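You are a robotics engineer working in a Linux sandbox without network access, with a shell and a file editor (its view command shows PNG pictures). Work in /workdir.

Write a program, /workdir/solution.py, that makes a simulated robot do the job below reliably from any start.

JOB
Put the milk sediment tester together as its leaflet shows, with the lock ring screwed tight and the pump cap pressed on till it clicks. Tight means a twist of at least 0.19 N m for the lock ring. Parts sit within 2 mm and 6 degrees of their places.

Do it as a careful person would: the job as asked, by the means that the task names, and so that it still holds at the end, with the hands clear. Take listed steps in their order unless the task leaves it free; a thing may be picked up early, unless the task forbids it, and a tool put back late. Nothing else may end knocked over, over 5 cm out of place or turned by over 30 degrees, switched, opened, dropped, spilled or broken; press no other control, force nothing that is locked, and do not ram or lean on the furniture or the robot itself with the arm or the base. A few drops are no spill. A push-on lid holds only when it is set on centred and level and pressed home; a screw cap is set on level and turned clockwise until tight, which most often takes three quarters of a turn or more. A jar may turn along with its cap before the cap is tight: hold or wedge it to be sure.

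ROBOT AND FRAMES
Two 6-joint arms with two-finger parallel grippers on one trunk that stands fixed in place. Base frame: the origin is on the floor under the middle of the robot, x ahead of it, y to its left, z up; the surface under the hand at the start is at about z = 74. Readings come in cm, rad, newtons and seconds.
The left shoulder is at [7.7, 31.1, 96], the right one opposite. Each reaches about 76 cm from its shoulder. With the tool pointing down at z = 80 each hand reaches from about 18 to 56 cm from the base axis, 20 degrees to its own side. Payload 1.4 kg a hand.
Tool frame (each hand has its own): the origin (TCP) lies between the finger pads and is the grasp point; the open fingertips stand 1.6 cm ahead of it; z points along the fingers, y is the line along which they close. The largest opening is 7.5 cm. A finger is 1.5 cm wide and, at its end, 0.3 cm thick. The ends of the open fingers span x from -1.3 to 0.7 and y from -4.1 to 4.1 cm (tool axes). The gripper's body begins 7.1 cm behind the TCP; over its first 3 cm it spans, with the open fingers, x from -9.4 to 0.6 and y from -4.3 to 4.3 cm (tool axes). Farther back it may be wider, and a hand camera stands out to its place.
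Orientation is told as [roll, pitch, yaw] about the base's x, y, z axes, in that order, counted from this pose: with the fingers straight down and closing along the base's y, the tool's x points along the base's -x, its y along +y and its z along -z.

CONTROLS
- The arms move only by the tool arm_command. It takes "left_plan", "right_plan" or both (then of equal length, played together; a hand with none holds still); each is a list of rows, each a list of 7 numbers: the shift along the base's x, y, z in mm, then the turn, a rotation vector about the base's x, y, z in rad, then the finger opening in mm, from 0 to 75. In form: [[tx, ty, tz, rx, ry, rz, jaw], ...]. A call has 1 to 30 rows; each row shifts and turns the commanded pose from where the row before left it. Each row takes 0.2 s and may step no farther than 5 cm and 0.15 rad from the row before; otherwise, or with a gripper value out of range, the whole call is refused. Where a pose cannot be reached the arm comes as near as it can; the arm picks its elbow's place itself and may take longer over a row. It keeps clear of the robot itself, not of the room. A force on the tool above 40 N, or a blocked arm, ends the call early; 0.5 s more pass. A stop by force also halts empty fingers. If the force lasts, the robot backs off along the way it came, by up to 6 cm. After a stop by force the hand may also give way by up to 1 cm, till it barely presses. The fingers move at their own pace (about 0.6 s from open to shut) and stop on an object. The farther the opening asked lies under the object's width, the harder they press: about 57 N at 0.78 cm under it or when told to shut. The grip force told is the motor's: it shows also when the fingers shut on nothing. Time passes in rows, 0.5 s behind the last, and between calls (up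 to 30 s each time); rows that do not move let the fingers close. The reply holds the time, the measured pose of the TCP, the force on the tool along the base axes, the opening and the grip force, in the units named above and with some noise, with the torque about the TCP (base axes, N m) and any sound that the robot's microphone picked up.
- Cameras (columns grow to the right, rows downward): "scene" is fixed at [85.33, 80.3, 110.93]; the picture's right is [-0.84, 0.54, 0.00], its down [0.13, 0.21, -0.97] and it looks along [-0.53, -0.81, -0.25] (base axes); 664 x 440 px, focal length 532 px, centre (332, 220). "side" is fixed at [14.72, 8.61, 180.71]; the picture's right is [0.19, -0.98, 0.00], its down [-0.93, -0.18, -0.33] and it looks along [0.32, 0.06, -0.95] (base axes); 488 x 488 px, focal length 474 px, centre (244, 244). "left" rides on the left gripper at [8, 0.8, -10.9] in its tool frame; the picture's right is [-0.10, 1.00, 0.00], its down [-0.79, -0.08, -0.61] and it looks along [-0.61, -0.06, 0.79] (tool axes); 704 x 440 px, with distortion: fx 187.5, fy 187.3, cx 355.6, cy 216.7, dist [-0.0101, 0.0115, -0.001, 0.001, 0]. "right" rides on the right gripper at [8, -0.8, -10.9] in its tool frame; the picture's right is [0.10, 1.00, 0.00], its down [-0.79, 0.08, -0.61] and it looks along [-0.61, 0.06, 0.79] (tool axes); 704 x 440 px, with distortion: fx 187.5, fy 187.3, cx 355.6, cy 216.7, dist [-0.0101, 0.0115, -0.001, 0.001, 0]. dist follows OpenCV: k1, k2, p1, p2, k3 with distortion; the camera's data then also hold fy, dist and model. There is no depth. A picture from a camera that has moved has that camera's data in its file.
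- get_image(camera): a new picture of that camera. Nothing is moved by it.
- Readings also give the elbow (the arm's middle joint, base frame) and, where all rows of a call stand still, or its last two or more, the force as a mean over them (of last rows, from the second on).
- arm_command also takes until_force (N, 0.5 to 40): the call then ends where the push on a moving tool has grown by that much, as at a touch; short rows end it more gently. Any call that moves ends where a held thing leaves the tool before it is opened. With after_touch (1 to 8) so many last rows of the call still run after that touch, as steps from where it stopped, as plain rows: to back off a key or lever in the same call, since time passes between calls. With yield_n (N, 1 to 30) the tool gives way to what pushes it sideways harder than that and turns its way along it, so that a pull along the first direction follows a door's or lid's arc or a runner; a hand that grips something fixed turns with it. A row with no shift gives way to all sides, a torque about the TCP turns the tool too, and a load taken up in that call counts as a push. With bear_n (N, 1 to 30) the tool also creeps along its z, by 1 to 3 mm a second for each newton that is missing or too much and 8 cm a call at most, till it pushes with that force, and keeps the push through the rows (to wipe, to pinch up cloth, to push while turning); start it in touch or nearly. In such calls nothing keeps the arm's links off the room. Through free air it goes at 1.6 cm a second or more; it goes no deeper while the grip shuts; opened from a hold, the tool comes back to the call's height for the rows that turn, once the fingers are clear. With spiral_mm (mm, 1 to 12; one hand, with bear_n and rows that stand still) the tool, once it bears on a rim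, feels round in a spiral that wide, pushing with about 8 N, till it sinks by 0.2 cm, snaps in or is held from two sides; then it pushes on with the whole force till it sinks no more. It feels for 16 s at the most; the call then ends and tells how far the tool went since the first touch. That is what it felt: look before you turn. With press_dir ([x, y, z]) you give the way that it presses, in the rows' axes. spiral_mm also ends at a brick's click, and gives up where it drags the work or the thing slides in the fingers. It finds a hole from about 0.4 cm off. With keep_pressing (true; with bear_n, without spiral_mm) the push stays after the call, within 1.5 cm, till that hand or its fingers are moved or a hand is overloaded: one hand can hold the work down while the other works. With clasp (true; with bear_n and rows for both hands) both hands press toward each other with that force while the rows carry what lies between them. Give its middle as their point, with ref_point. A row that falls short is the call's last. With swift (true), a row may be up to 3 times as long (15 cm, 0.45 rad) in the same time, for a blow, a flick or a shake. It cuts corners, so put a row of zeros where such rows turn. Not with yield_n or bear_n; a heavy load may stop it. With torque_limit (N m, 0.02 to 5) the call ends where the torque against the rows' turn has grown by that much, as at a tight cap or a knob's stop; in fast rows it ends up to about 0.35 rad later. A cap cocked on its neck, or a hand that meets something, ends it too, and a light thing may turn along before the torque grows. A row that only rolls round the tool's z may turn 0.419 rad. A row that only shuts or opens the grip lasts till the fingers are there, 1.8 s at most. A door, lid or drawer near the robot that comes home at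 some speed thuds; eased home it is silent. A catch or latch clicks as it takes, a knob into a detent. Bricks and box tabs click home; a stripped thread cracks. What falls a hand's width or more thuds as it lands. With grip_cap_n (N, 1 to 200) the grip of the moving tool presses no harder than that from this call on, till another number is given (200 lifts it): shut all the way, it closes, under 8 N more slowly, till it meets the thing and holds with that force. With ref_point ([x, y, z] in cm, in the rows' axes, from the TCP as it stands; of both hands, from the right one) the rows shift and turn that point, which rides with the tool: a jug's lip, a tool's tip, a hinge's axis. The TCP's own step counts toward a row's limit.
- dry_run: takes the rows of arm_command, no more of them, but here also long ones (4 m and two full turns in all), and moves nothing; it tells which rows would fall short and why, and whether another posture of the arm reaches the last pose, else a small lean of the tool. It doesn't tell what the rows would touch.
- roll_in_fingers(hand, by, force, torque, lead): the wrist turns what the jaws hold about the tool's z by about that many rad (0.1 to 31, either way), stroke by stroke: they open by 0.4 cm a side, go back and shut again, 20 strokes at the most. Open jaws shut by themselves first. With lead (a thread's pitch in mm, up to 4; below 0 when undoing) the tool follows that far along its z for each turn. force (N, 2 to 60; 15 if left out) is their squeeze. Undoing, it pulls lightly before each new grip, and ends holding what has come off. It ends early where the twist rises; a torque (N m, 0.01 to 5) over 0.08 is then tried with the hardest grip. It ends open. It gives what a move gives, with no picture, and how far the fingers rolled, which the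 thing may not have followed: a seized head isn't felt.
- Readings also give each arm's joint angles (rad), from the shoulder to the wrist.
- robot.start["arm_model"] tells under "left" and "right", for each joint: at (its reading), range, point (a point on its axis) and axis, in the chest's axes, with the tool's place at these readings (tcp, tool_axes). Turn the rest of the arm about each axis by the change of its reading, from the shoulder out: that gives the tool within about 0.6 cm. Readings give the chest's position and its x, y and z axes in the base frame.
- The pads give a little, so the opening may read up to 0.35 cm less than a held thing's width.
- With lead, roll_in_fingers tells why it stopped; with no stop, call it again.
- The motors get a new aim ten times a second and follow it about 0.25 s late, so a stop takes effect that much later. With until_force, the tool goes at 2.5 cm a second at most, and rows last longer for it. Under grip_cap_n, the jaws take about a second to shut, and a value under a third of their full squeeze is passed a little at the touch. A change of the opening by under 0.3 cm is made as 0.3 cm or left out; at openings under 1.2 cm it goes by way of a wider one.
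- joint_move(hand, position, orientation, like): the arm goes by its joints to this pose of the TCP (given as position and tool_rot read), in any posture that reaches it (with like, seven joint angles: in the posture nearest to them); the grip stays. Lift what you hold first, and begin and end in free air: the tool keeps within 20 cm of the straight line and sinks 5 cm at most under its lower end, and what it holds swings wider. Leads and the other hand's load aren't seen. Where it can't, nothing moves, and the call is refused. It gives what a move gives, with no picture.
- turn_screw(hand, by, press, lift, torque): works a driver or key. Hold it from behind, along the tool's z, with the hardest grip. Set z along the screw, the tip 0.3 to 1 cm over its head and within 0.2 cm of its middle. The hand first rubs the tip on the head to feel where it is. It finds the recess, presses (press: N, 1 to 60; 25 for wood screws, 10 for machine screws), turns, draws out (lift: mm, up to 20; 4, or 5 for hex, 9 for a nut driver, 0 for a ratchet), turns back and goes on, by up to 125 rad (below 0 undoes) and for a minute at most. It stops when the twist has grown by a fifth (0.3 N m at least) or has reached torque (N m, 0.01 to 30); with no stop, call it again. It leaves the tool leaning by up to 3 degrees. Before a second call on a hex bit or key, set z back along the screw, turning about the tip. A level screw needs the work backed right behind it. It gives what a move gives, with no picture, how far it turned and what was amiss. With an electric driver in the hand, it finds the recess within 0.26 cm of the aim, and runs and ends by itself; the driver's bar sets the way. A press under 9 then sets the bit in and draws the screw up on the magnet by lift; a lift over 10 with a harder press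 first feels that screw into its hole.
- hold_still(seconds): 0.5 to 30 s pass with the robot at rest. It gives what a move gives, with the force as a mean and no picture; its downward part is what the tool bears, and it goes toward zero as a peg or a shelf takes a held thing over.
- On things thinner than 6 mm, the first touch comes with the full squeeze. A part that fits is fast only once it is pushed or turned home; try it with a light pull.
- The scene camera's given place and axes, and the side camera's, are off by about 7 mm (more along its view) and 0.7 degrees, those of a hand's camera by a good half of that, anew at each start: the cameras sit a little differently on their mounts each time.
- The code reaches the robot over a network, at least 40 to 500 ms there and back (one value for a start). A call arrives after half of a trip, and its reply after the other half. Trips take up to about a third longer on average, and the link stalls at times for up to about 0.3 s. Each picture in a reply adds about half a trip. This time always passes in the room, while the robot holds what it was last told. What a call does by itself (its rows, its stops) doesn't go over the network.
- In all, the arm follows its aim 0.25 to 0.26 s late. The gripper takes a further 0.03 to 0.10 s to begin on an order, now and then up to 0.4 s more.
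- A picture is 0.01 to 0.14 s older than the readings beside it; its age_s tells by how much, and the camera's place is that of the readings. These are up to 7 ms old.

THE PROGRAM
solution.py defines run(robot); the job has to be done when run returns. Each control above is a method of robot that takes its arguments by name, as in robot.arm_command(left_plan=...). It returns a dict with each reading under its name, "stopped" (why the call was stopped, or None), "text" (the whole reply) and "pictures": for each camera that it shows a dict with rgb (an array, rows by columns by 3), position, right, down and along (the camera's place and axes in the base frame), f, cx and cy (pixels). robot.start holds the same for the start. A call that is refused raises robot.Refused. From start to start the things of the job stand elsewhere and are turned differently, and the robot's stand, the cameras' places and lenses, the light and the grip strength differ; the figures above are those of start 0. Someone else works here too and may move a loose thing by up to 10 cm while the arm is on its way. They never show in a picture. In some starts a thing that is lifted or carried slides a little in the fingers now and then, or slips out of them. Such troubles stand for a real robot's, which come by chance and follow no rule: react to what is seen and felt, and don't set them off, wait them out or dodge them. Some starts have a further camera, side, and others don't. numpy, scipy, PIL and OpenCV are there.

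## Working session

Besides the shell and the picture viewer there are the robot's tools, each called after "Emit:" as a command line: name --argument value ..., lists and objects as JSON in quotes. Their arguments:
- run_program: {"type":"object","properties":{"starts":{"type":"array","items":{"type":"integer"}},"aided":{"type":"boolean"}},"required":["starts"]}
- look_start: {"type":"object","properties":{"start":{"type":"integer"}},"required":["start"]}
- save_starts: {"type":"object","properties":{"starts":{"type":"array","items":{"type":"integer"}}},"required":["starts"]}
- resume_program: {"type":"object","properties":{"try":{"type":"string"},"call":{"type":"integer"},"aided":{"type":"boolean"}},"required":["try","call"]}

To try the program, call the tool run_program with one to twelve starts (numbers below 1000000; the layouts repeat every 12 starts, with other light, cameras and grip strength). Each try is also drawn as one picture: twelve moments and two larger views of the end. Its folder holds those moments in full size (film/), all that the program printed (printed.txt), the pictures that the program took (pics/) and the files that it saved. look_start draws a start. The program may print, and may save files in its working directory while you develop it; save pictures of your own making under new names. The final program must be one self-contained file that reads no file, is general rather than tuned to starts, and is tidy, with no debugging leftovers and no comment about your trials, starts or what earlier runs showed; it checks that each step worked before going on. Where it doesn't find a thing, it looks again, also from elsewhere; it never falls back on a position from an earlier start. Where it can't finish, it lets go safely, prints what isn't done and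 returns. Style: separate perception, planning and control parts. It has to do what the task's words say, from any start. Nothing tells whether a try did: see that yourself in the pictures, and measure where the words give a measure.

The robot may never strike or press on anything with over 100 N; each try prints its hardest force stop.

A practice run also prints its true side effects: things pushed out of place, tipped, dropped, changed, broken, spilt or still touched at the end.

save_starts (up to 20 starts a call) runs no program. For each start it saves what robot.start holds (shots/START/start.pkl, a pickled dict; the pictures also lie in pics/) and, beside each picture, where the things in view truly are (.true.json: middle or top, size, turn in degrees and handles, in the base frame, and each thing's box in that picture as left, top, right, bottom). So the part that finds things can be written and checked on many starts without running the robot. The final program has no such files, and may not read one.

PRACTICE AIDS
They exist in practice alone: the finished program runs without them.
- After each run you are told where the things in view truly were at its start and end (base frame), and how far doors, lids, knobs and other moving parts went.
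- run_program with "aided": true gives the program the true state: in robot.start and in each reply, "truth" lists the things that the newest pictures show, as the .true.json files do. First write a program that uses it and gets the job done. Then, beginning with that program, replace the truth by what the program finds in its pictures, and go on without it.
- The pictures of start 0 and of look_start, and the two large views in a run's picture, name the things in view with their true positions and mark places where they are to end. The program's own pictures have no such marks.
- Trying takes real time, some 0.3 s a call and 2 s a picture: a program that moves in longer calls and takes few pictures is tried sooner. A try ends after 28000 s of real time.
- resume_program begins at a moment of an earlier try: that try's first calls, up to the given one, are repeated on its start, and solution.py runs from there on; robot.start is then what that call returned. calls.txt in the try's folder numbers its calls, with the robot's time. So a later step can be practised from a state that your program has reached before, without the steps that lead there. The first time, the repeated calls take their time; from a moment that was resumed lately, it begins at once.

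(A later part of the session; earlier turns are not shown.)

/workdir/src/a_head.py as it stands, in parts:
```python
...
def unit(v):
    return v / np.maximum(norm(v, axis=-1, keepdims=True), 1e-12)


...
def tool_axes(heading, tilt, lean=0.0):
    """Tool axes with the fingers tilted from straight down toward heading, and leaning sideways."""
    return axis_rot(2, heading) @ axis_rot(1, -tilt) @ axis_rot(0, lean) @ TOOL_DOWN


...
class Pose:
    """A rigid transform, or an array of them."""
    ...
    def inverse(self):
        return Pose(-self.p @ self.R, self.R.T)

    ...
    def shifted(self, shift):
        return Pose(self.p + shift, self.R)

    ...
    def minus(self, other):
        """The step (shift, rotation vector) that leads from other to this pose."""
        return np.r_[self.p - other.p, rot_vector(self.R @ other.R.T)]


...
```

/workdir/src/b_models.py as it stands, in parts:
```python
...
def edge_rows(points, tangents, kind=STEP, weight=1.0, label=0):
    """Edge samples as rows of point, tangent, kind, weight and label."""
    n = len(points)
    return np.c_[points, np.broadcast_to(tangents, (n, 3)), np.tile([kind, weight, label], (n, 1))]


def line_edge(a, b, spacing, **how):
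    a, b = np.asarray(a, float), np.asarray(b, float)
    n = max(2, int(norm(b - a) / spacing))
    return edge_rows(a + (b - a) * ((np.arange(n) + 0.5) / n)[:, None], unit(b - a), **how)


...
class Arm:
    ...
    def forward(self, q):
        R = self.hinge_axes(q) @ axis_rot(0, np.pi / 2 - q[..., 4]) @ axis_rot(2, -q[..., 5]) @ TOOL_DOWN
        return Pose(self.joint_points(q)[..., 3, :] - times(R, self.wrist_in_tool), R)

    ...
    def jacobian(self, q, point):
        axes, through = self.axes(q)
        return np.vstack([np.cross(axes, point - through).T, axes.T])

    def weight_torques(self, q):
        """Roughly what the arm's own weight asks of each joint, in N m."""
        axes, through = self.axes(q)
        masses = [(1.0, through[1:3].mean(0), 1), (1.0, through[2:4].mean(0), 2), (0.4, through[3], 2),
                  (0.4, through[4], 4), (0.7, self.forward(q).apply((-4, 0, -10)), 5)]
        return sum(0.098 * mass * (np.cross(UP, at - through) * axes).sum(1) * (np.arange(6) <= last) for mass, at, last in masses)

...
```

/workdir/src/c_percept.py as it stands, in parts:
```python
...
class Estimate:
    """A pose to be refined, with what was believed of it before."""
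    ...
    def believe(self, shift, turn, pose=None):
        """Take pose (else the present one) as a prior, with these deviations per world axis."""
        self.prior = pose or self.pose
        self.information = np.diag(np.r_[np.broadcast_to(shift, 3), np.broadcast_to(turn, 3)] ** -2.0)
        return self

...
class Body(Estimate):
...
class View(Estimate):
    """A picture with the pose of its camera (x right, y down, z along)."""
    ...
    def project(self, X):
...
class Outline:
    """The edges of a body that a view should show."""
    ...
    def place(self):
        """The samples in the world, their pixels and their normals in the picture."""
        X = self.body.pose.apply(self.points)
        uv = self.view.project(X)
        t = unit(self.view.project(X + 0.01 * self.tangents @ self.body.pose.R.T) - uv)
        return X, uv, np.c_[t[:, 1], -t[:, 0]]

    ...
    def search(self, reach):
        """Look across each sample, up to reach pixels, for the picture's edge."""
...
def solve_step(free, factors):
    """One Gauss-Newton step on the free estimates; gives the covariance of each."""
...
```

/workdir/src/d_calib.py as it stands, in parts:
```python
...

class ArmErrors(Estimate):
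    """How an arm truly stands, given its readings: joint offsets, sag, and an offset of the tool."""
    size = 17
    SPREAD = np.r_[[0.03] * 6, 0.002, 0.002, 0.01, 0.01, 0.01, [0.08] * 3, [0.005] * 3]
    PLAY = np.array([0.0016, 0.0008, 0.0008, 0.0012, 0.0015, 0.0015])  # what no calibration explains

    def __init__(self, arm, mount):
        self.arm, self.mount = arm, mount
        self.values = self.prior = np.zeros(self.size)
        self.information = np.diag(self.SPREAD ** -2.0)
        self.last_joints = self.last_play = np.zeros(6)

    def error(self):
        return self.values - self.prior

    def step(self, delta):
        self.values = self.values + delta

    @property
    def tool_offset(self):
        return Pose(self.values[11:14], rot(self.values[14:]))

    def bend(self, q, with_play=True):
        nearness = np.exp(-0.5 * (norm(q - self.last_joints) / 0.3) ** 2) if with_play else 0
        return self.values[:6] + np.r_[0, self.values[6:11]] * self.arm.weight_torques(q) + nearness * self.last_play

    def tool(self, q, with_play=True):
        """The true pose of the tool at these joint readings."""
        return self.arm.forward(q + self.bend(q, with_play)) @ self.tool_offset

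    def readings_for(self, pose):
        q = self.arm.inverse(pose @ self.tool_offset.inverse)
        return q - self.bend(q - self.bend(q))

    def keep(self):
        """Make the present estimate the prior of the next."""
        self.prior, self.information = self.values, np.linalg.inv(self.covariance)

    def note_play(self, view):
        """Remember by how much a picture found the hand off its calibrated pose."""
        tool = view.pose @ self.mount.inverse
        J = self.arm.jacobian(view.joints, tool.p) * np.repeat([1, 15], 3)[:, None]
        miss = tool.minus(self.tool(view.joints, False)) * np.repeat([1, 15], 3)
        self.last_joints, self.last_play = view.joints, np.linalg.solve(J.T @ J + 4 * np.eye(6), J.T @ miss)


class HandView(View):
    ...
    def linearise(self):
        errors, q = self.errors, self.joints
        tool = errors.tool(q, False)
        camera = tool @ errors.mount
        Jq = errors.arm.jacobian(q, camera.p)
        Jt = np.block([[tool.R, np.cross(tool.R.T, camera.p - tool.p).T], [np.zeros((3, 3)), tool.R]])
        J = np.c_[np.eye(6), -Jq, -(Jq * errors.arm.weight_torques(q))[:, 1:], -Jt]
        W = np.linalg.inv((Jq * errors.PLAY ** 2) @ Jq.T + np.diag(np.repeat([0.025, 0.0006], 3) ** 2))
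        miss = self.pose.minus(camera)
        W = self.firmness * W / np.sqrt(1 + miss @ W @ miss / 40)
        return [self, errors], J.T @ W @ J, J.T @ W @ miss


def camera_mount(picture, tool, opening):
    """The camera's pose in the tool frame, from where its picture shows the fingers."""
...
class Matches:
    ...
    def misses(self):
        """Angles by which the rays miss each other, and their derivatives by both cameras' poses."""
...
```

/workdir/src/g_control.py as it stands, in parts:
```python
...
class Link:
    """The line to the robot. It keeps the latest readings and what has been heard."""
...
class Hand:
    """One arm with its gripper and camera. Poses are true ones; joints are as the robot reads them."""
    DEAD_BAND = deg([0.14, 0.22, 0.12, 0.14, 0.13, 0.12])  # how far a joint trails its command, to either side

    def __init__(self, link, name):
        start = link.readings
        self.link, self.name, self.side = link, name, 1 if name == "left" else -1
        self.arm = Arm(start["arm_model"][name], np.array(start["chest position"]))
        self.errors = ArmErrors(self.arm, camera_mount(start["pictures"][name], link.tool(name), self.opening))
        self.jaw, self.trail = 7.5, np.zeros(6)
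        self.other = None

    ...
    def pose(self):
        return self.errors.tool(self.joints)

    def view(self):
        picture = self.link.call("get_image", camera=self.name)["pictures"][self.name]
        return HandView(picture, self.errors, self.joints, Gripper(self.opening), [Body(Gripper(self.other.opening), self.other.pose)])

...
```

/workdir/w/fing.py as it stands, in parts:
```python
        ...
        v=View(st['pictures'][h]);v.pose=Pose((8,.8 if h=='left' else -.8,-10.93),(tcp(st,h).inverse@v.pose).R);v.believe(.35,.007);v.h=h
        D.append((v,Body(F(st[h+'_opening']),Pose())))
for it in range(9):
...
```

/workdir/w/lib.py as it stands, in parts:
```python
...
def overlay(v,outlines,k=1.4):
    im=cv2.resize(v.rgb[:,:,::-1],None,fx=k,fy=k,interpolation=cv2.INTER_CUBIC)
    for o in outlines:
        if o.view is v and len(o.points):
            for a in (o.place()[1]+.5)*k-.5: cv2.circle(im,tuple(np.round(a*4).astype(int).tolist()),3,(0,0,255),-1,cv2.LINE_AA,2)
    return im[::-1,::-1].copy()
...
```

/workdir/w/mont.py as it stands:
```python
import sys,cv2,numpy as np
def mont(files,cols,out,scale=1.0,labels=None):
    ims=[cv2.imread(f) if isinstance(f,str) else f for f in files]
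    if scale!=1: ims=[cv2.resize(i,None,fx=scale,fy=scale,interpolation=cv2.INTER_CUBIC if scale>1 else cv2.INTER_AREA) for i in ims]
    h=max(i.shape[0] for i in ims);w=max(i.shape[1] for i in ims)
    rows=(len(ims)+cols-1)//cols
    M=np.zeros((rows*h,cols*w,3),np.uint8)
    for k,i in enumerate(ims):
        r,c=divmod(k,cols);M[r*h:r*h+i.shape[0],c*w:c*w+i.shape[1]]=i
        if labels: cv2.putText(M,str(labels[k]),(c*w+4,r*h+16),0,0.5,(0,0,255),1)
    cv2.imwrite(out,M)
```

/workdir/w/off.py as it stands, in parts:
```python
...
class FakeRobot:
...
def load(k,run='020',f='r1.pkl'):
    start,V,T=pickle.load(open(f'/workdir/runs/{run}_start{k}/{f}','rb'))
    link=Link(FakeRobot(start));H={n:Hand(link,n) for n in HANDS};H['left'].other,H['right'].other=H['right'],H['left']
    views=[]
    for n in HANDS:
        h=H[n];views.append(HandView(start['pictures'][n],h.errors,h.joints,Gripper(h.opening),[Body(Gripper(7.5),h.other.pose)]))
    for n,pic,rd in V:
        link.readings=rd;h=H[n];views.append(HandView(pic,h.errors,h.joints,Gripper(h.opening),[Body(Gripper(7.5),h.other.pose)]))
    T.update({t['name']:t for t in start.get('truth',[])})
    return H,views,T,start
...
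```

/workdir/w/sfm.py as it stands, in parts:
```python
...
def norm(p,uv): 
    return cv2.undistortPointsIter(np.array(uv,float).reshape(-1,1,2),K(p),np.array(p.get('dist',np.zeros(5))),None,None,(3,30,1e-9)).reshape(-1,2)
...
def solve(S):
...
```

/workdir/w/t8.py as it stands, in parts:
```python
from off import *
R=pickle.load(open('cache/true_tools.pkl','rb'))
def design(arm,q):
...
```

```bash
cd /workdir/w; cat > t9.py <<'E'
from off import *
R=pickle.load(open('cache/true_tools.pkl','rb'))
def design(arm,q,qp,model):
    t=arm.forward(q);J=arm.jacobian(q,t.p);w=arm.weight_torques(q)
    Jt=np.block([[t.R,np.zeros((3,3))],[np.zeros((3,3)),t.R]])
    c=[J,(J*w)[:,1:],Jt,np.eye(6)[:,:3]];pr=[.01,.005,.005,.06,.03,.06,.001,.001,.005,.005,.005,*[.1]*3,*[.003]*3,*[2]*3]
    if 'm' in model: c.append(J*np.clip((q-qp)/0.01,-1,1));pr+=[.003]*6
    if 'g' in model: c.append((J*np.tanh(w/0.03))[:,3:]);pr+=[.003]*3
    return np.hstack(c),np.array(pr)
for model in ('','m','g','mg'):
  X=[];RES=[];JR=[]
  for k in range(12):
    for h in (0,1):
        D=[r for r in R if r[0]==k and r[1]==h];W=1/np.repeat([.05,.001],3);arm=D[0][4]
        Q=[arm.inverse(Pose((29,33-66*h,99),tool_axes(0,deg(12))))]+[r[2] for r in D]
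        A=np.vstack([design(arm,Q[j+1],Q[j],model)[0]*W[:,None] for j in range(6)]);pr=design(arm,Q[1],Q[0],model)[1]
        y=np.concatenate([r[3].minus(arm.forward(r[2]))*W for r in D])
        x=np.linalg.solve(A.T@A+np.diag(pr**-2.),A.T@y);res=((y-A@x).reshape(-1,6)/W)
        RES.append(res*np.repeat([10,57.3],3));X.append(x);JR.append([np.degrees(np.linalg.solve(arm.jacobian(q,arm.forward(q).p),r)) for q,r in zip(Q[1:],res)])
        if k==11 and model=='':print(np.c_[np.mean(JR[h::2],0),np.degrees(np.diff(Q,axis=0)).round(0),[arm.weight_torques(q)[3:] for q in Q[1:]]])
  X=np.array(X);RES=np.array(RES)
  sc=np.r_[[57.3]*6,[1000]*5,[10]*3,[57.3]*3,[10]*3,[57.3]*(len(x)-20)]
  print(model,'res',RES.reshape(-1,6).std(0));print(' mean',X.mean(0)*sc);print(' std ',X.std(0)*sc)
E
python t9.py
```

```text
[[  0.14   0.02  -0.24   0.18   0.24  -0.03  -8.     6.     2.    -5.    -4.   -23.     0.18   0.01  -0.  ]
 [ -0.02   0.21  -0.29   0.17   0.03   0.04   5.     5.     6.   -22.    27.    39.     0.39  -0.17   0.01]
 [ -0.07  -0.06  -0.07   0.11   0.02  -0.25 -34.    19.   -24.    25.   -42.   -79.     0.     0.12  -0.  ]
 [  0.02  -0.06   0.22  -0.05  -0.27  -0.08 -13.    -4.     1.   -10.     9.    24.     0.27   0.05  -0.  ]
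 [ -0.18  -0.07   0.26  -0.22  -0.1    0.1    4.   -11.    20.   -28.     3.    46.     0.65   0.04  -0.01]
 [ -0.06  -0.05   0.16  -0.15  -0.05   0.13  18.   -28.    10.    15.    16.   -15.     0.7   -0.06   0.  ]]
[[ -0.02   0.03  -0.15   0.1   -0.2    0.2    8.     6.     1.    -5.     4.    23.     0.19  -0.01  -0.  ]
 [ -0.05   0.17  -0.28   0.23  -0.07  -0.13  -6.     6.     7.   -22.   -27.   -39.     0.38   0.17  -0.01]
 [  0.03  -0.09   0.07  -0.05   0.01   0.22  34.    18.   -25.    25.    42.    79.     0.    -0.12   0.  ]
 [  0.03   0.02   0.05   0.11   0.29   0.14  12.    -4.     1.   -10.    -9.   -24.     0.27  -0.05   0.  ]
 [  0.14  -0.06   0.18  -0.18   0.05  -0.17  -3.   -11.    20.   -27.    -2.   -45.     0.65  -0.05   0.01]
 [ -0.    -0.05   0.13  -0.07   0.01  -0.21 -19.   -28.    10.    15.   -16.    13.     0.7    0.06  -0.  ]]
 res [0.47 0.58 0.64 0.17 0.08 0.18]
 mean [ 0.04 -0.33 -0.09  0.34  0.24  0.02  0.97  0.64 10.73 -6.83  0.14  0.76  0.22 -1.47  0.02 -0.26 -0.    0.53  0.24  0.8 ]
 std  [ 0.49  0.17  0.11  2.42  1.09  2.52  0.38  0.45  3.88  5.39  0.28  0.39  0.72  0.4   0.12  0.1   0.02 10.06  2.51  1.69]
m res [0.37 0.4  0.4  0.07 0.05 0.06]
 mean [ 0.02 -0.03 -0.16  0.67  0.24  0.01  0.72 -0.26  6.18 -5.37 -0.2   1.45  0.22 -1.61  0.01 -0.44 -0.    1.12  0.31  0.65 -0.18 -0.08  0.03 -0.04 -0.2   0.01]
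 std  [0.33 0.17 0.1  2.38 1.07 2.45 0.28 0.28 2.15 5.18 0.23 0.55 0.73 0.43 0.11 0.11 0.02 9.99 2.32 1.53 0.04 0.04 0.05 0.03 0.04 0.02]
g res [0.58 0.54 0.65 0.15 0.07 0.17]
 mean [ 0.03 -0.31 -0.06  0.18  0.22  0.02  1.    0.6   9.19 -1.16  0.05  0.61  0.18 -1.58  0.03 -0.28 -0.    0.31  0.27  0.84  0.19 -0.07  0.04]
 std  [ 0.51  0.17  0.11  2.39  1.09  2.54  0.38  0.45  3.82  1.97  0.14  0.38  0.52  0.43  0.13  0.1   0.01 10.05  2.61  1.67  0.07  0.05  0.1 ]
mg res [0.37 0.42 0.37 0.07 0.05 0.06]
 mean [ 0.02 -0.04 -0.15  0.6   0.24  0.01  0.76 -0.23  5.45 -3.77 -0.12  1.46  0.21 -1.7   0.01 -0.42 -0.    1.11  0.37  0.6  -0.18 -0.08  0.01 -0.03 -0.2   0.01  0.07 -0.03 -0.08]
 std  [ 0.33  0.16  0.1   2.36  1.07  2.46  0.3   0.26  1.96  2.28  0.13  0.56  0.72  0.46  0.11  0.11  0.02 10.03  2.34  1.53  0.04  0.04  0.05  0.04  0.04  0.02  0.1   0.05  0.09]
```

```bash
cd /workdir; python - <<'E'
s=open('src/d_calib.py').read()
i=s.index('class ArmErrors');j=s.index('    def keep(self):')
s=s[:i]+'''class ArmErrors(Estimate):
    """How an arm truly stands, given its readings: offsets of the joints, the tool and the base, and sag."""
    size = 20
    USUAL = np.r_[np.zeros(6), 0.0007, 0.0002, 0.006, np.zeros(11)]
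    SPREAD = np.r_[0.008, 0.006, 0.006, 0.05, 0.03, 0.05, 0.0005, 0.0006, 0.003, 0.004, 0.002, [0.08] * 3, [0.004] * 3, [0.25] * 3]
    PLAY = np.array([0.001, 0.0007, 0.0007, 0.001, 0.0012, 0.0012])  # what no calibration explains

    def __init__(self, arm, mount):
        self.arm, self.mount = arm, mount
        self.values = self.prior = self.USUAL
        self.information = np.diag(self.SPREAD ** -2.0)
        self.last_joints = self.last_play = np.zeros(6)
        home = Pose(arm.base + (25, 0, 96), TOOL_DOWN)  # here the readings are about right whatever the offsets
        self.base_shift = np.c_[-arm.jacobian(arm.inverse(home), home.p)[:3], np.zeros((3, 11)), np.eye(3)]

    def error(self):
        return self.values - self.prior

    def step(self, delta):
        self.values = self.values + delta

    @property
    def tool_offset(self):
        return Pose(self.values[11:14], rot(self.values[14:17]))

    def bend(self, q, with_play=True):
        nearness = np.exp(-0.5 * (norm(q - self.last_joints) / 0.3) ** 2) if with_play else 0
        return self.values[:6] + np.r_[0, self.values[6:11]] * self.arm.weight_torques(q) + nearness * self.last_play

    def tool(self, q, with_play=True):
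        """The true pose of the tool at these joint readings."""
        return self.arm.forward(q + self.bend(q, with_play)).shifted(self.base_shift @ self.values) @ self.tool_offset

    def readings_for(self, pose):
        q = self.arm.inverse((pose @ self.tool_offset.inverse).shifted(-self.base_shift @ self.values))
        return q - self.bend(q - self.bend(q))

'''+s[j:]
s=s.replace('''        Jq = errors.arm.jacobian(q, camera.p)
''','''        Jq = errors.arm.jacobian(q + errors.values[:6], camera.p - errors.base_shift @ errors.values)
''')
s=s.replace('''        J = np.c_[np.eye(6), -Jq, -(Jq * errors.arm.weight_torques(q))[:, 1:], -Jt]
''','''        J = np.c_[np.eye(6), -Jq, -(Jq * errors.arm.weight_torques(q))[:, 1:], -Jt, np.zeros((6, 3))]
        J[:3, 6:] -= errors.base_shift
''')
open('src/d_calib.py','w').write(s)
s=open('src/g_control.py').read()
s=s.replace('''  # how far a joint trails its command, to either side
''','''  # how far a motor trails its command, to either side
    BACKLASH = deg([0.18, 0, 0, 0, 0.2, 0])  # how far a link trails its motor
''')
s=s.replace('''        self.jaw, self.trail = 7.5, np.zeros(6)
''','''        self.jaw, self.trail, self.slack = 7.5, np.zeros(6), np.zeros(6)
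        self.motors = self.arm.inverse(link.tool(name))
''')
s=s.replace('''    @property
    def joints(self):
        return self.arm.inverse(self.link.tool(self.name))
''','''    def follow_motors(self, motors):
        self.slack, self.motors = (self.slack + motors - self.motors).clip(-self.BACKLASH, self.BACKLASH), motors

    @property
    def joints(self):
        self.follow_motors(self.arm.inverse(self.link.tool(self.name)))
        return self.motors - self.slack
''')
open('src/g_control.py','w').write(s)
E
cd w; cat > t10.py <<'E'
from off import *
D={n:[] for n in HANDS}
for k in range(20):
    st=pickle.load(open(f'/workdir/shots/{k}/start.pkl','rb'));link=Link(FakeRobot(st))
    for n in HANDS:
        t=link.tool(n);nom=t.inverse@View(st['pictures'][n]).pose
        D[n].append(camera_mount(st['pictures'][n],t,st[n+'_opening']).minus(nom)*np.repeat([10,57.3],3))
for n in HANDS: print(n,np.mean(D[n],0),np.std(D[n],0))
E
python t10.py
```

```text
left [-0.63  1.05  0.66 -0.1   0.14  0.11] [3.44 2.4  4.14 0.14 0.13 0.08]
right [ 0.75  0.48  2.63 -0.07  0.1  -0.07] [3.34 2.21 3.73 0.21 0.16 0.09]
```

```bash
cd /workdir/w; head -c 1500 fing.py; ls ../runs/00[3-8]_start5/*.pkl; python - <<'E'
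import pickle
S=pickle.load(open('/workdir/runs/004_start5/shots.pkl','rb'))
print(type(S),len(S)); s=S[1]; print(type(s), [type(x) for x in s] if isinstance(s,(tuple,list)) else s.keys())
E
```

```text
from lib import *
def tcp(r,h):
    a=r[h+'_tool_rot'];return Pose(r[h+'_position'],rot([0,0,a[2]])@rot([0,a[1],0])@rot([a[0],0,0])@TOOL_DOWN)
S=pickle.load(open('/workdir/runs/004_start5/shots.pkl','rb'))
for h in HANDS:
    M=np.array([(tcp(s['r'],h).inverse@View(s['pic']).pose).p for s in S if s['cam']==h]);print(h,M.mean(0),M.std(0))
ZO=np.array([1.5,1.0,0.3,-0.7,-1.7,-2.7,-3.7,-4.6,-5.4,-6.0]);ZB=np.array([1.5,0.8,0,-1,-2,-3])
P=np.r_[np.interp(-ZO,[-1.6,-.5,1,3,5,6.3],[.15,.4,.65,1.4,2.2,2.3]),np.interp(-ZB,[-1.6,3.7],[-.5,-5.5]),1.6]
class F:
    def __init__(s,w): s.w=w
    def hides(s,X,eye): return np.zeros(len(X),bool)
    def edges(s,eye,sp):
        rows=[]
        for g in (1,-1):
            O=np.c_[0*ZO+.6,g*(s.w/2+P[:10]),ZO];B=np.c_[P[10:16],0*ZB+g*s.w/2,ZB]
            rows+=[line_edge(a,b,.12,label=k) for k,(a,b) in enumerate(zip(O,O[1:]))]+[line_edge(a,b,.12,label=10+k) for k,(a,b) in enumerate(zip(B,B[1:]))]
            rows.append(line_edge((.6,g*(s.w/2+.03),P[16]),(.6,g*(s.w/2+.12),P[16]),1,label=16))
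        return np.vstack(rows)
D=[]
for s in range(20):
    st=pickle.load(open(f'/workdir/shots/{s}/start.pkl','rb'))
    for h in HANDS:
        v=View(st['pictures'][h]);v.pose=Pose((8,.8 if h=='left' else -.8,-10.93),(tcp(st,h).inverse@v.pose).R);v.believe(.35,.007);v.h=h
        D.append((v,Body(F(st[h+'_opening']),Pose())))
for it in range(9):
    H=np.eye(17)*1e-3;g=np.zeros(17);sc=[];outs=[]
    for v,b in D:
        if it in(0,2):
            v.p../runs/004_start5/ba.pkl
../runs/004_start5/kba.pkl
../runs/004_start5/reg.pkl
../runs/004_start5/shots.pkl
../runs/005_start5/shots.pkl
../runs/006_start5/shots.pkl
../runs/007_start5/shots.pkl
<class 'list'> 39
<class 'dict'> dict_keys(['cam', 'tag', 'pic', 'r', 'truth'])
```

```bash
cd /workdir; cat > solution.py <<'E'
import sys; sys.path.insert(0,'/workdir/w')
from lib import *
def run(robot):
    V=[]
    for j in (75,60,45,30,15,5,30,75):
        r=robot.arm_command(left_plan=[[0,0,0,0,0,0,j]]*3,right_plan=[[0,0,0,0,0,0,j]]*3)
        r=robot.hold_still(seconds=0.5)
        for h in HANDS: V.append((h,robot.get_image(camera=h)['pictures'][h],{k:v for k,v in r.items() if k!='pictures'}))
    pickle.dump(V,open('f.pkl','wb'))
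E
```

```text
(no output)
```

Emit:
run_program --starts '[1,6,9]' --aided true

```text
start 1: the program ran to its end; ended at 24 s after 32 calls; force stops 0; side effects: none; picture: runs/021_start1/film.png
truly, at the start (base frame, cm): drain insert middle [59.1, -1.9, 75.1], turned -39.0 degrees; sieve disc middle [47.6, 3.7, 76.1], turned -89.0 degrees; seal ring middle [52.9, 21.4, 74.7], turned 105.0 degrees; filter pad middle [43.5, 3.3, 76.4], turned -90.0 degrees; tester barrel middle [49.5, -38.9, 79.0], turned -114.0 degrees; lock ring middle [38.6, -16.5, 76.2], turned 27.0 degrees; pump cap middle [51.9, -27.7, 76.4], turned -38.0 degrees; test sample middle [39.0, 41.0, 78.0], turned -90.0 degrees; test sample middle [39.0, 48.5, 78.0], turned -90.0 degrees; test sample middle [39.0, 33.5, 78.0], turned -90.0 degrees; test sample middle [46.5, 41.0, 78.0], turned -90.0 degrees; test sample middle [46.5, 48.5, 78.0], turned -90.0 degrees; test sample middle [46.5, 33.5, 78.0], turned -90.0 degrees; rubber stopper middle [37.8, -60.5, 75.9], turned -90.0 degrees; rubber stopper middle [37.8, -66.5, 75.9], turned -90.0 degrees; rubber stopper middle [43.0, -60.5, 75.9], turned -90.0 degrees
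truly, at the end (base frame, cm): drain insert middle [59.1, -1.9, 75.1], turned -39.0 degrees; sieve disc middle [47.6, 3.7, 76.1], turned -89.0 degrees; seal ring middle [52.9, 21.4, 74.7], turned 105.0 degrees; filter pad middle [43.5, 3.3, 76.4], turned -90.0 degrees; tester barrel middle [49.5, -38.9, 79.0], turned -114.0 degrees; lock ring middle [38.6, -16.5, 76.2], turned 27.0 degrees; pump cap middle [51.9, -27.7, 76.4], turned -38.0 degrees; test sample middle [39.0, 41.0, 78.0], turned -90.0 degrees; test sample middle [39.0, 48.5, 78.0], turned -90.0 degrees; test sample middle [39.0, 33.5, 78.0], turned -90.0 degrees; test sample middle [46.5, 41.0, 78.0], turned -90.0 degrees; test sample middle [46.5, 48.5, 78.0], turned -90.0 degrees; test sample middle [46.5, 33.5, 78.0], turned -90.0 degrees; rubber stopper middle [37.8, -60.5, 75.9], turned -90.0 degrees; rubber stopper middle [37.8, -66.5, 75.9], turned -90.0 degrees; rubber stopper middle [43.0, -60.5, 75.9], turned -90.0 degrees

start 6: the program ran to its end; ended at 38 s after 32 calls; force stops 0; side effects: none; picture: runs/021_start6/film.png
truly, at the start (base frame, cm): drain insert middle [52.3, 13.5, 75.1], turned -99.0 degrees; sieve disc middle [45.1, -0.7, 76.7], turned -91.0 degrees; seal ring middle [55.6, -14.2, 74.7], turned -24.0 degrees; filter pad middle [38.0, -1.0, 76.4], turned -90.0 degrees; tester barrel middle [36.3, -21.2, 79.0], turned -103.0 degrees; lock ring middle [32.2, -13.2, 76.2], turned 24.0 degrees; pump cap middle [45.3, -30.8, 76.4], turned -64.0 degrees; test sample middle [34.0, 36.0, 78.0], turned -90.0 degrees; test sample middle [34.0, 43.5, 78.0], turned -90.0 degrees; test sample middle [34.0, 28.5, 78.0], turned -90.0 degrees;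 test sample middle [41.5, 36.0, 78.0], turned -90.0 degrees; test sample middle [41.5, 43.5, 78.0], turned -90.0 degrees; test sample middle [41.5, 28.5, 78.0], turned -90.0 degrees; test sample middle [49.0, 43.5, 78.0], turned -90.0 degrees; test sample middle [49.0, 28.5, 78.0], turned -90.0 degrees; test sample middle [56.5, 36.0, 78.0], turned -90.0 degrees
truly, at the end (base frame, cm): drain insert middle [52.3, 13.5, 75.1], turned -99.0 degrees; sieve disc middle [45.1, -0.7, 76.7], turned -91.0 degrees; seal ring middle [55.6, -14.2, 74.7], turned -24.0 degrees; filter pad middle [38.0, -1.0, 76.4], turned -90.0 degrees; tester barrel middle [36.3, -21.2, 79.0], turned -103.0 degrees; lock ring middle [32.2, -13.2, 76.2], turned 24.0 degrees; pump cap middle [45.3, -30.8, 76.4], turned -64.0 degrees; test sample middle [34.0, 36.0, 78.0], turned -90.0 degrees; test sample middle [34.0, 43.5, 78.0], turned -90.0 degrees; test sample middle [34.0, 28.5, 78.0], turned -90.0 degrees; test sample middle [41.5, 36.0, 78.0], turned -90.0 degrees; test sample middle [41.5, 43.5, 78.0], turned -90.0 degrees; test sample middle [41.5, 28.5, 78.0], turned -90.0 degrees; test sample middle [49.0, 43.5, 78.0], turned -90.0 degrees; test sample middle [49.0, 28.5, 78.0], turned -90.0 degrees; test sample middle [56.5, 36.0, 78.0], turned -90.0 degrees

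start 9: the program ran to its end; ended at 26 s after 32 calls; force stops 0; side effects: none; picture: runs/021_start9/film.png
truly, at the start (base frame, cm): drain insert middle [36.9, -2.2, 75.1], turned -60.0 degrees; sieve disc middle [49.4, 14.1, 76.7], turned -89.0 degrees; seal ring middle [61.4, -5.9, 74.7], turned 1.0 degrees; filter pad middle [43.1, 14.2, 76.4], turned -96.0 degrees; tester barrel middle [52.6, -10.0, 79.0], turned -137.0 degrees; lock ring middle [42.5, -12.0, 76.2], turned -120.0 degrees; pump cap middle [48.6, -22.3, 76.4], turned -105.0 degrees; test sample middle [39.0, 43.5, 78.0], turned -90.0 degrees; test sample middle [39.0, 51.0, 78.0], turned -90.0 degrees; test sample middle [39.0, 58.5, 78.0], turned -90.0 degrees; test sample middle [46.5, 43.5, 78.0], turned -90.0 degrees; test sample middle [46.5, 51.0, 78.0], turned -90.0 degrees; test sample middle [46.5, 58.5, 78.0], turned -90.0 degrees; test sample middle [54.0, 43.5, 78.0], turned -90.0 degrees; test sample middle [54.0, 58.5, 78.0], turned -90.0 degrees; clamp knob middle [46.0, -42.5, 75.1], turned -90.0 degrees
truly, at the end (base frame, cm): drain insert middle [36.9, -2.2, 75.1], turned -60.0 degrees; sieve disc middle [49.4, 14.1, 76.7], turned -89.0 degrees; seal ring middle [61.4, -5.9, 74.7], turned 1.0 degrees; filter pad middle [43.1, 14.2, 76.4], turned -96.0 degrees; tester barrel middle [52.6, -10.0, 79.0], turned -137.0 degrees; lock ring middle [42.5, -12.0, 76.2], turned -120.0 degrees; pump cap middle [48.6, -22.3, 76.4], turned -105.0 degrees; test sample middle [39.0, 43.5, 78.0], turned -90.0 degrees; test sample middle [39.0, 51.0, 78.0], turned -90.0 degrees; test sample middle [39.0, 58.5, 78.0], turned -90.0 degrees; test sample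 middle [46.5, 43.5, 78.0], turned -90.0 degrees; test sample middle [46.5, 51.0, 78.0], turned -90.0 degrees; test sample middle [46.5, 58.5, 78.0], turned -90.0 degrees; test sample middle [54.0, 43.5, 78.0], turned -90.0 degrees; test sample middle [54.0, 58.5, 78.0], turned -90.0 degrees; clamp knob middle [46.0, -42.5, 75.1], turned -90.0 degrees
```

```bash
cd /workdir/w; cat > t11.py <<'E'
from off import *
class G2(Gripper):
    def edges(s,eye,sp):
        rows=[]
        for side in (1,-1):
            for j,line in enumerate(([(0.6,s.half+t+P[0],z) for z,t in s.THICKNESS],[(x,s.half+P[1],z) for z,x in s.BACK])):
                line=np.array(line)*(1,side,1);rows+=[line_edge(a,b,sp,label=10*j+k) for k,(a,b) in enumerate(zip(line,line[1:]))]
        return np.vstack(rows)
class Shared:
    def __init__(s,o,v): s.o,s.v=o,v
    def linearise(s):
        s.o.view.pose=s.v.pose;m,H,g=s.o.linearise();return [m[0],s.v],H,g
ALL=[]
for k in (1,6,9):
    V=pickle.load(open(f'/workdir/runs/021_start{k}/f.pkl','rb'))
    for h in HANDS:
        W=[(p,r) for n,p,r in V if n==h];l=Link(FakeRobot(W[0][1]));m=camera_mount(W[0][0],l.tool(h),W[0][1][h+'_opening'])
        nom=l.tool(h).inverse@View(W[0][0]).pose
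        ALL.append((m,nom,[(View(p),Body(G2(r[h+'_opening']),Pose())) for p,r in W]))
print([r[h+'_opening'] for p,r in W])
for P in ([0,0],[.03,.03],[.06,.06],[-.03,-.03],[.05,0],[0,.05]):
    tot=[];D=[];S=[]
    for m,nom,W in ALL:
        c=Estimate(m).believe(.4,.005,nom)
        for reach in (3,2,1.5):
            outs=[]
            for v,b in W: v.pose=c.pose;o=Outline(v,b);o.search(reach);outs.append(o)
            for _ in range(3): solve_step([c],[Shared(o,c) for o in outs])
        for v,b in W: v.pose=c.pose
        tot.append([np.mean(np.minimum(o.misses()**2,.5)*o.trust) for o in outs]);D.append(c.pose.minus(m)*np.repeat([10,57.3],3))
    print(P,np.mean(tot,0)*10,np.mean(tot).round(4),np.mean(D,0),np.std(D,0))
m,nom,W=ALL[1];ims=[]
for v,b in W[:6]:
    o=Outline(v,b);im=overlay(v,[o],3);ims.append(im[300:900,600:1500])
mont(ims,2,'a.png',0.85)
E
python t11.py
```

```text
[7.49, 6.01, 4.5, 2.99, 1.51, 0.6, 2.99, 7.44]
[0, 0] [0.99 0.95 1.55 1.71 2.19 2.71 1.72 1.09] 0.1614 [-0.11 -0.14 -0.49 -0.04  0.01 -0.03] [0.09 0.49 0.25 0.12 0.1  0.17]
[0.03, 0.03] [0.61 0.71 1.21 1.24 1.51 1.78 1.26 0.65] 0.112 [ 0.8  -0.15 -1.31 -0.03 -0.09 -0.05] [0.1  0.59 0.27 0.11 0.08 0.23]
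[0.06, 0.06] [0.48 0.59 0.94 1.01 1.32 1.49 1.03 0.47] 0.0917 [ 1.42 -0.15 -2.03 -0.03 -0.08 -0.06] [0.1  0.57 0.28 0.1  0.07 0.22]
[-0.03, -0.03] [1.42 1.3  1.93 2.34 2.98 3.36 2.35 1.52] 0.2152 [-1.19 -0.28  0.37 -0.09  0.17 -0.06] [0.21 0.36 0.18 0.11 0.16 0.29]
[0.05, 0] [0.82 0.88 1.48 1.56 1.88 2.18 1.57 0.88] 0.1406 [-0.02 -0.14 -0.33 -0.03  0.23 -0.04] [0.13 0.58 0.25 0.11 0.09 0.21]
[0, 0.05] [0.61 0.69 1.14 1.19 1.55 1.91 1.19 0.61] 0.111 [ 1.3  -0.16 -2.04 -0.03 -0.36 -0.06] [0.1  0.59 0.3  0.11 0.08 0.24]
```

View /workdir/w/a.png

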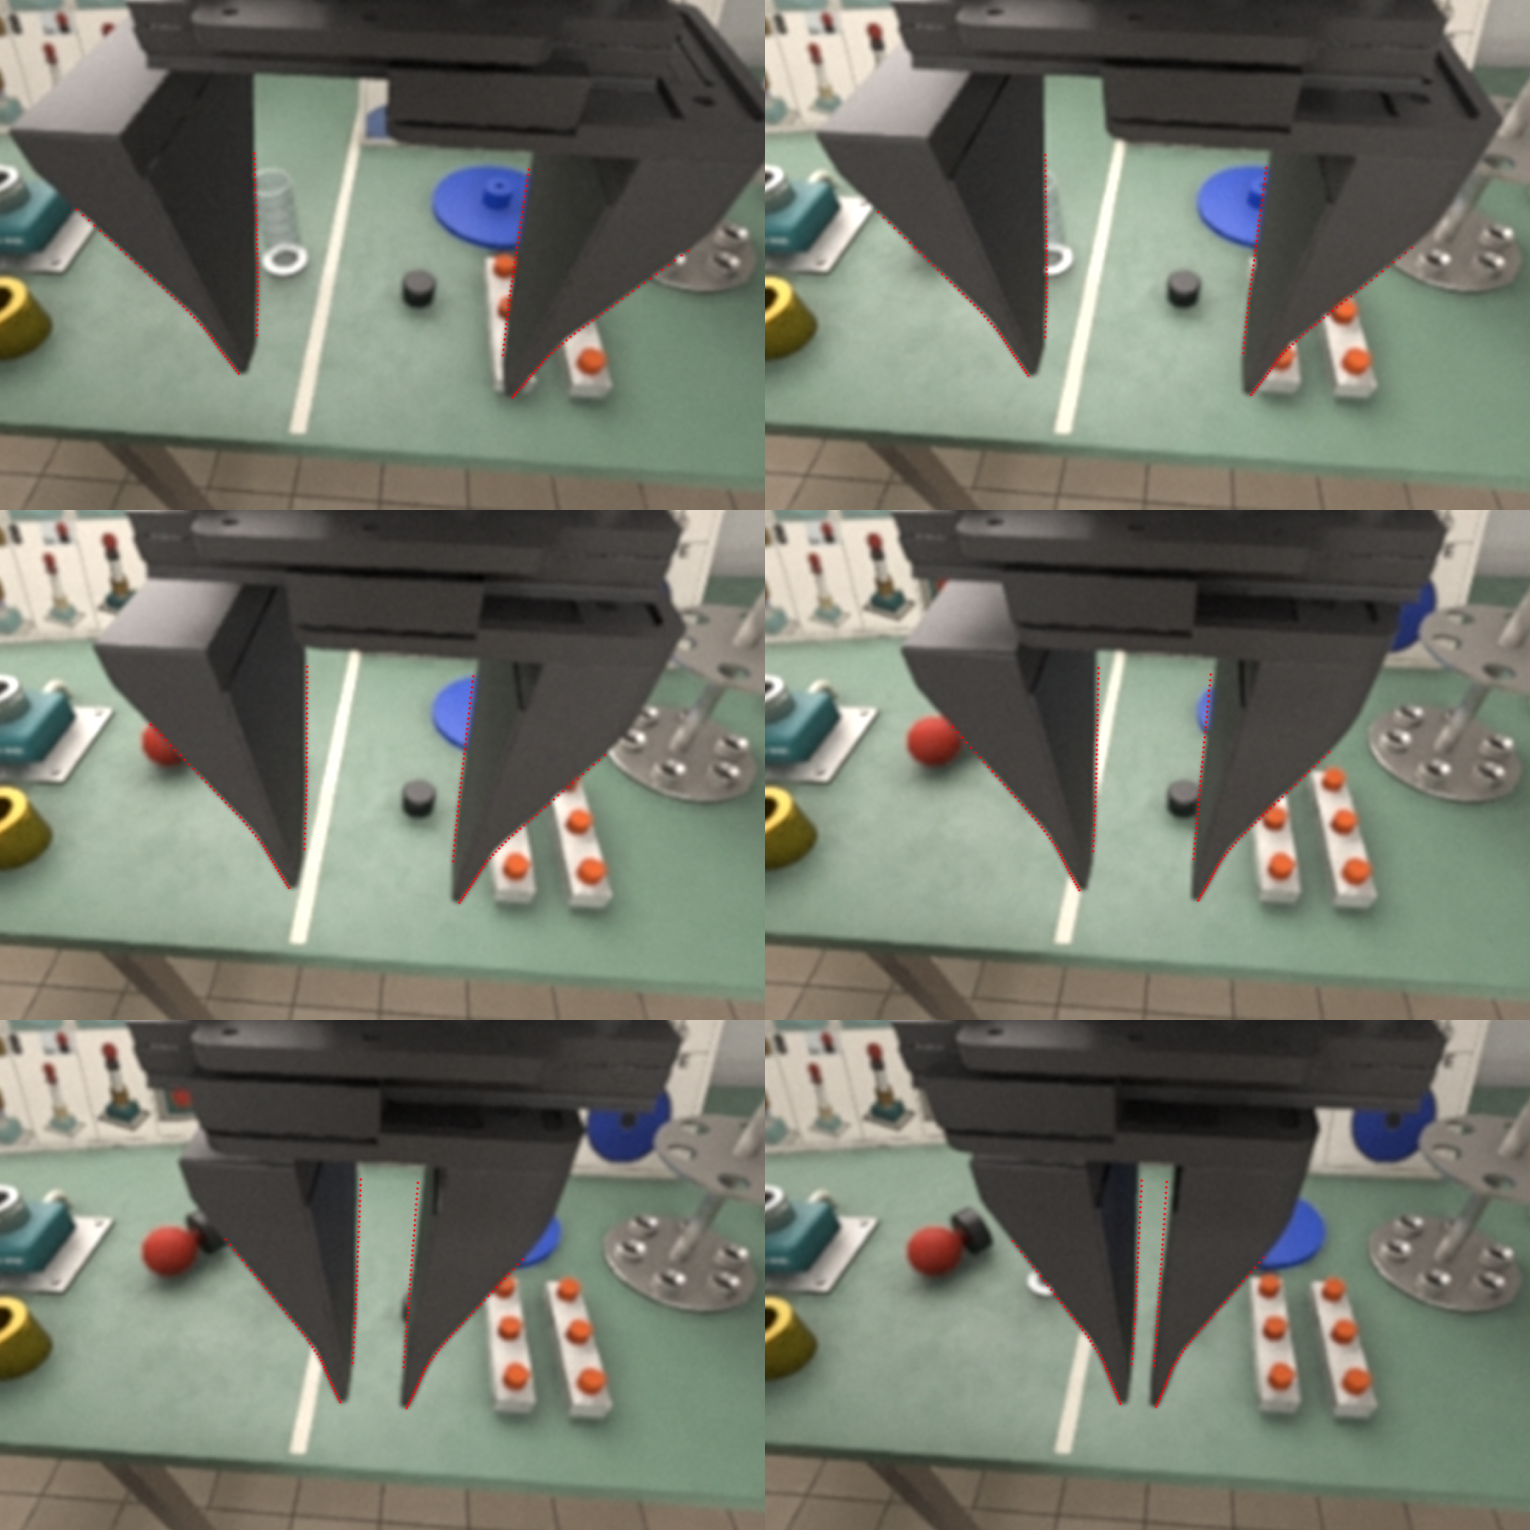

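```bash
cd /workdir/w; cat > t12.py <<'E'
from off import *
ZF=[1.5,0.3,-0.7,-1.7,-4.6];ZB=[1.5,0.8,0,-3]
P0=np.r_[.27,.49,.65,.97,2.19, -.76,-1.43,-2.06,-4.0, .03,.04,.06,.1, 1.6];P=P0.copy()
SG=np.r_[[1]*5,[.15]*4,[1]*4,1e-3]
class G2(Gripper):
    def edges(s,eye,sp):
        rows=[]
        for side in (1,-1):
            for j,line in enumerate((np.c_[[.6]*5,s.half+P[:5],ZF],np.c_[P[5:9],s.half+P[9:13],ZB])):
                line=np.array(line)*(1,side,1);rows+=[edge_rows(a+(b-a)*((np.arange(n)+.5)/n)[:,None],unit(b-a)) for a,b in zip(line,line[1:]) for n in [int(abs(a[2]-b[2])/.12)]]
            rows.append(line_edge((.6,side*(s.half+.06),P[13]),(.6,side*(s.half+.18),P[13]),1,weight=3))
        return np.vstack(rows)
    def hides(s,X,eye): return np.zeros(len(X),bool)
ALL=[]
for k in (1,6,9):
    V=pickle.load(open(f'/workdir/runs/021_start{k}/f.pkl','rb'))
    for h in HANDS:
        W=[(p,r) for n,p,r in V if n==h];l=Link(FakeRobot(W[0][1]));m=camera_mount(W[0][0],l.tool(h),W[0][1][h+'_opening'])
        nom=l.tool(h).inverse@View(W[0][0]).pose
        ALL.append((Estimate(m.shifted([.14,0,-.2])).believe(.4,.005,nom),m,[(View(p),Body(G2(r[h+'_opening']),Pose())) for p,r in W]))
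for it in range(10):
    n=len(P);H=np.zeros((n+36,n+36));g=np.zeros(n+36);H[:n,:n]=np.diag(SG**-2);g[:n]=(P-P0)/SG**2;sc=[]
    for i,(c,m,W) in enumerate(ALL):
        ix=np.r_[np.arange(n),n+6*i+np.arange(6)];H[np.ix_(ix[n:],ix[n:])]+=c.information;g[ix[n:]]+=c.information@c.error()
        for v,b in W:
            v.pose=c.pose;o=Outline(v,b);o.search(2 if it<3 else 1.5);X,uv,nn=o.place();miss=o.misses()
            a=np.stack([((v.project(X+0.01*e)-uv)*nn).sum(1) for e in np.eye(3)],1)/0.01
            Jp=[]
            for j in range(n):
                P[j]+=.01;Jp.append(((b.shape.edges(0,0)[:,:3]-X)*a).sum(1)/.01);P[j]-=.01
            J=np.c_[np.array(Jp).T,-a,-np.cross(X-v.pose.p,a)];w=o.trust/(1+(miss/.6)**2)**2/.36
            H[np.ix_(ix,ix)]+=(J.T*w)@J;g[ix]-=(J.T*w)@miss;sc.append(np.median(np.abs(miss)))
    d=-np.linalg.solve(H,g);P+=d[:n]
    for i,(c,m,W) in enumerate(ALL): c.step(d[n+6*i:n+6*i+6])
print(P,np.mean(sc),np.sqrt(np.diag(np.linalg.inv(H)))[:n])
print(np.array([c.pose.minus(m)*np.repeat([10,57.3],3) for c,m,W in ALL]))
E
python t12.py
```

```text
[ 0.29  0.51  0.67  1.    2.22 -0.6  -1.23 -1.98 -4.68  0.02  0.01  0.03  0.21  1.6 ] 0.10059154875994052 [0.   0.   0.   0.   0.01 0.06 0.04 0.03 0.03 0.01 0.01 0.   0.   0.  ]
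[[ 1.43 -0.43 -1.64 -0.07  0.03 -0.27]
 [ 1.45  0.13 -1.71  0.03 -0.06  0.12]
 [ 1.68 -0.52 -1.17 -0.09 -0.21 -0.25]
 [ 1.32 -1.14 -1.34 -0.22 -0.04 -0.34]
 [ 1.32  0.59 -1.98  0.14  0.05  0.09]
 [ 1.41  0.21 -1.66  0.01  0.03  0.17]]
```

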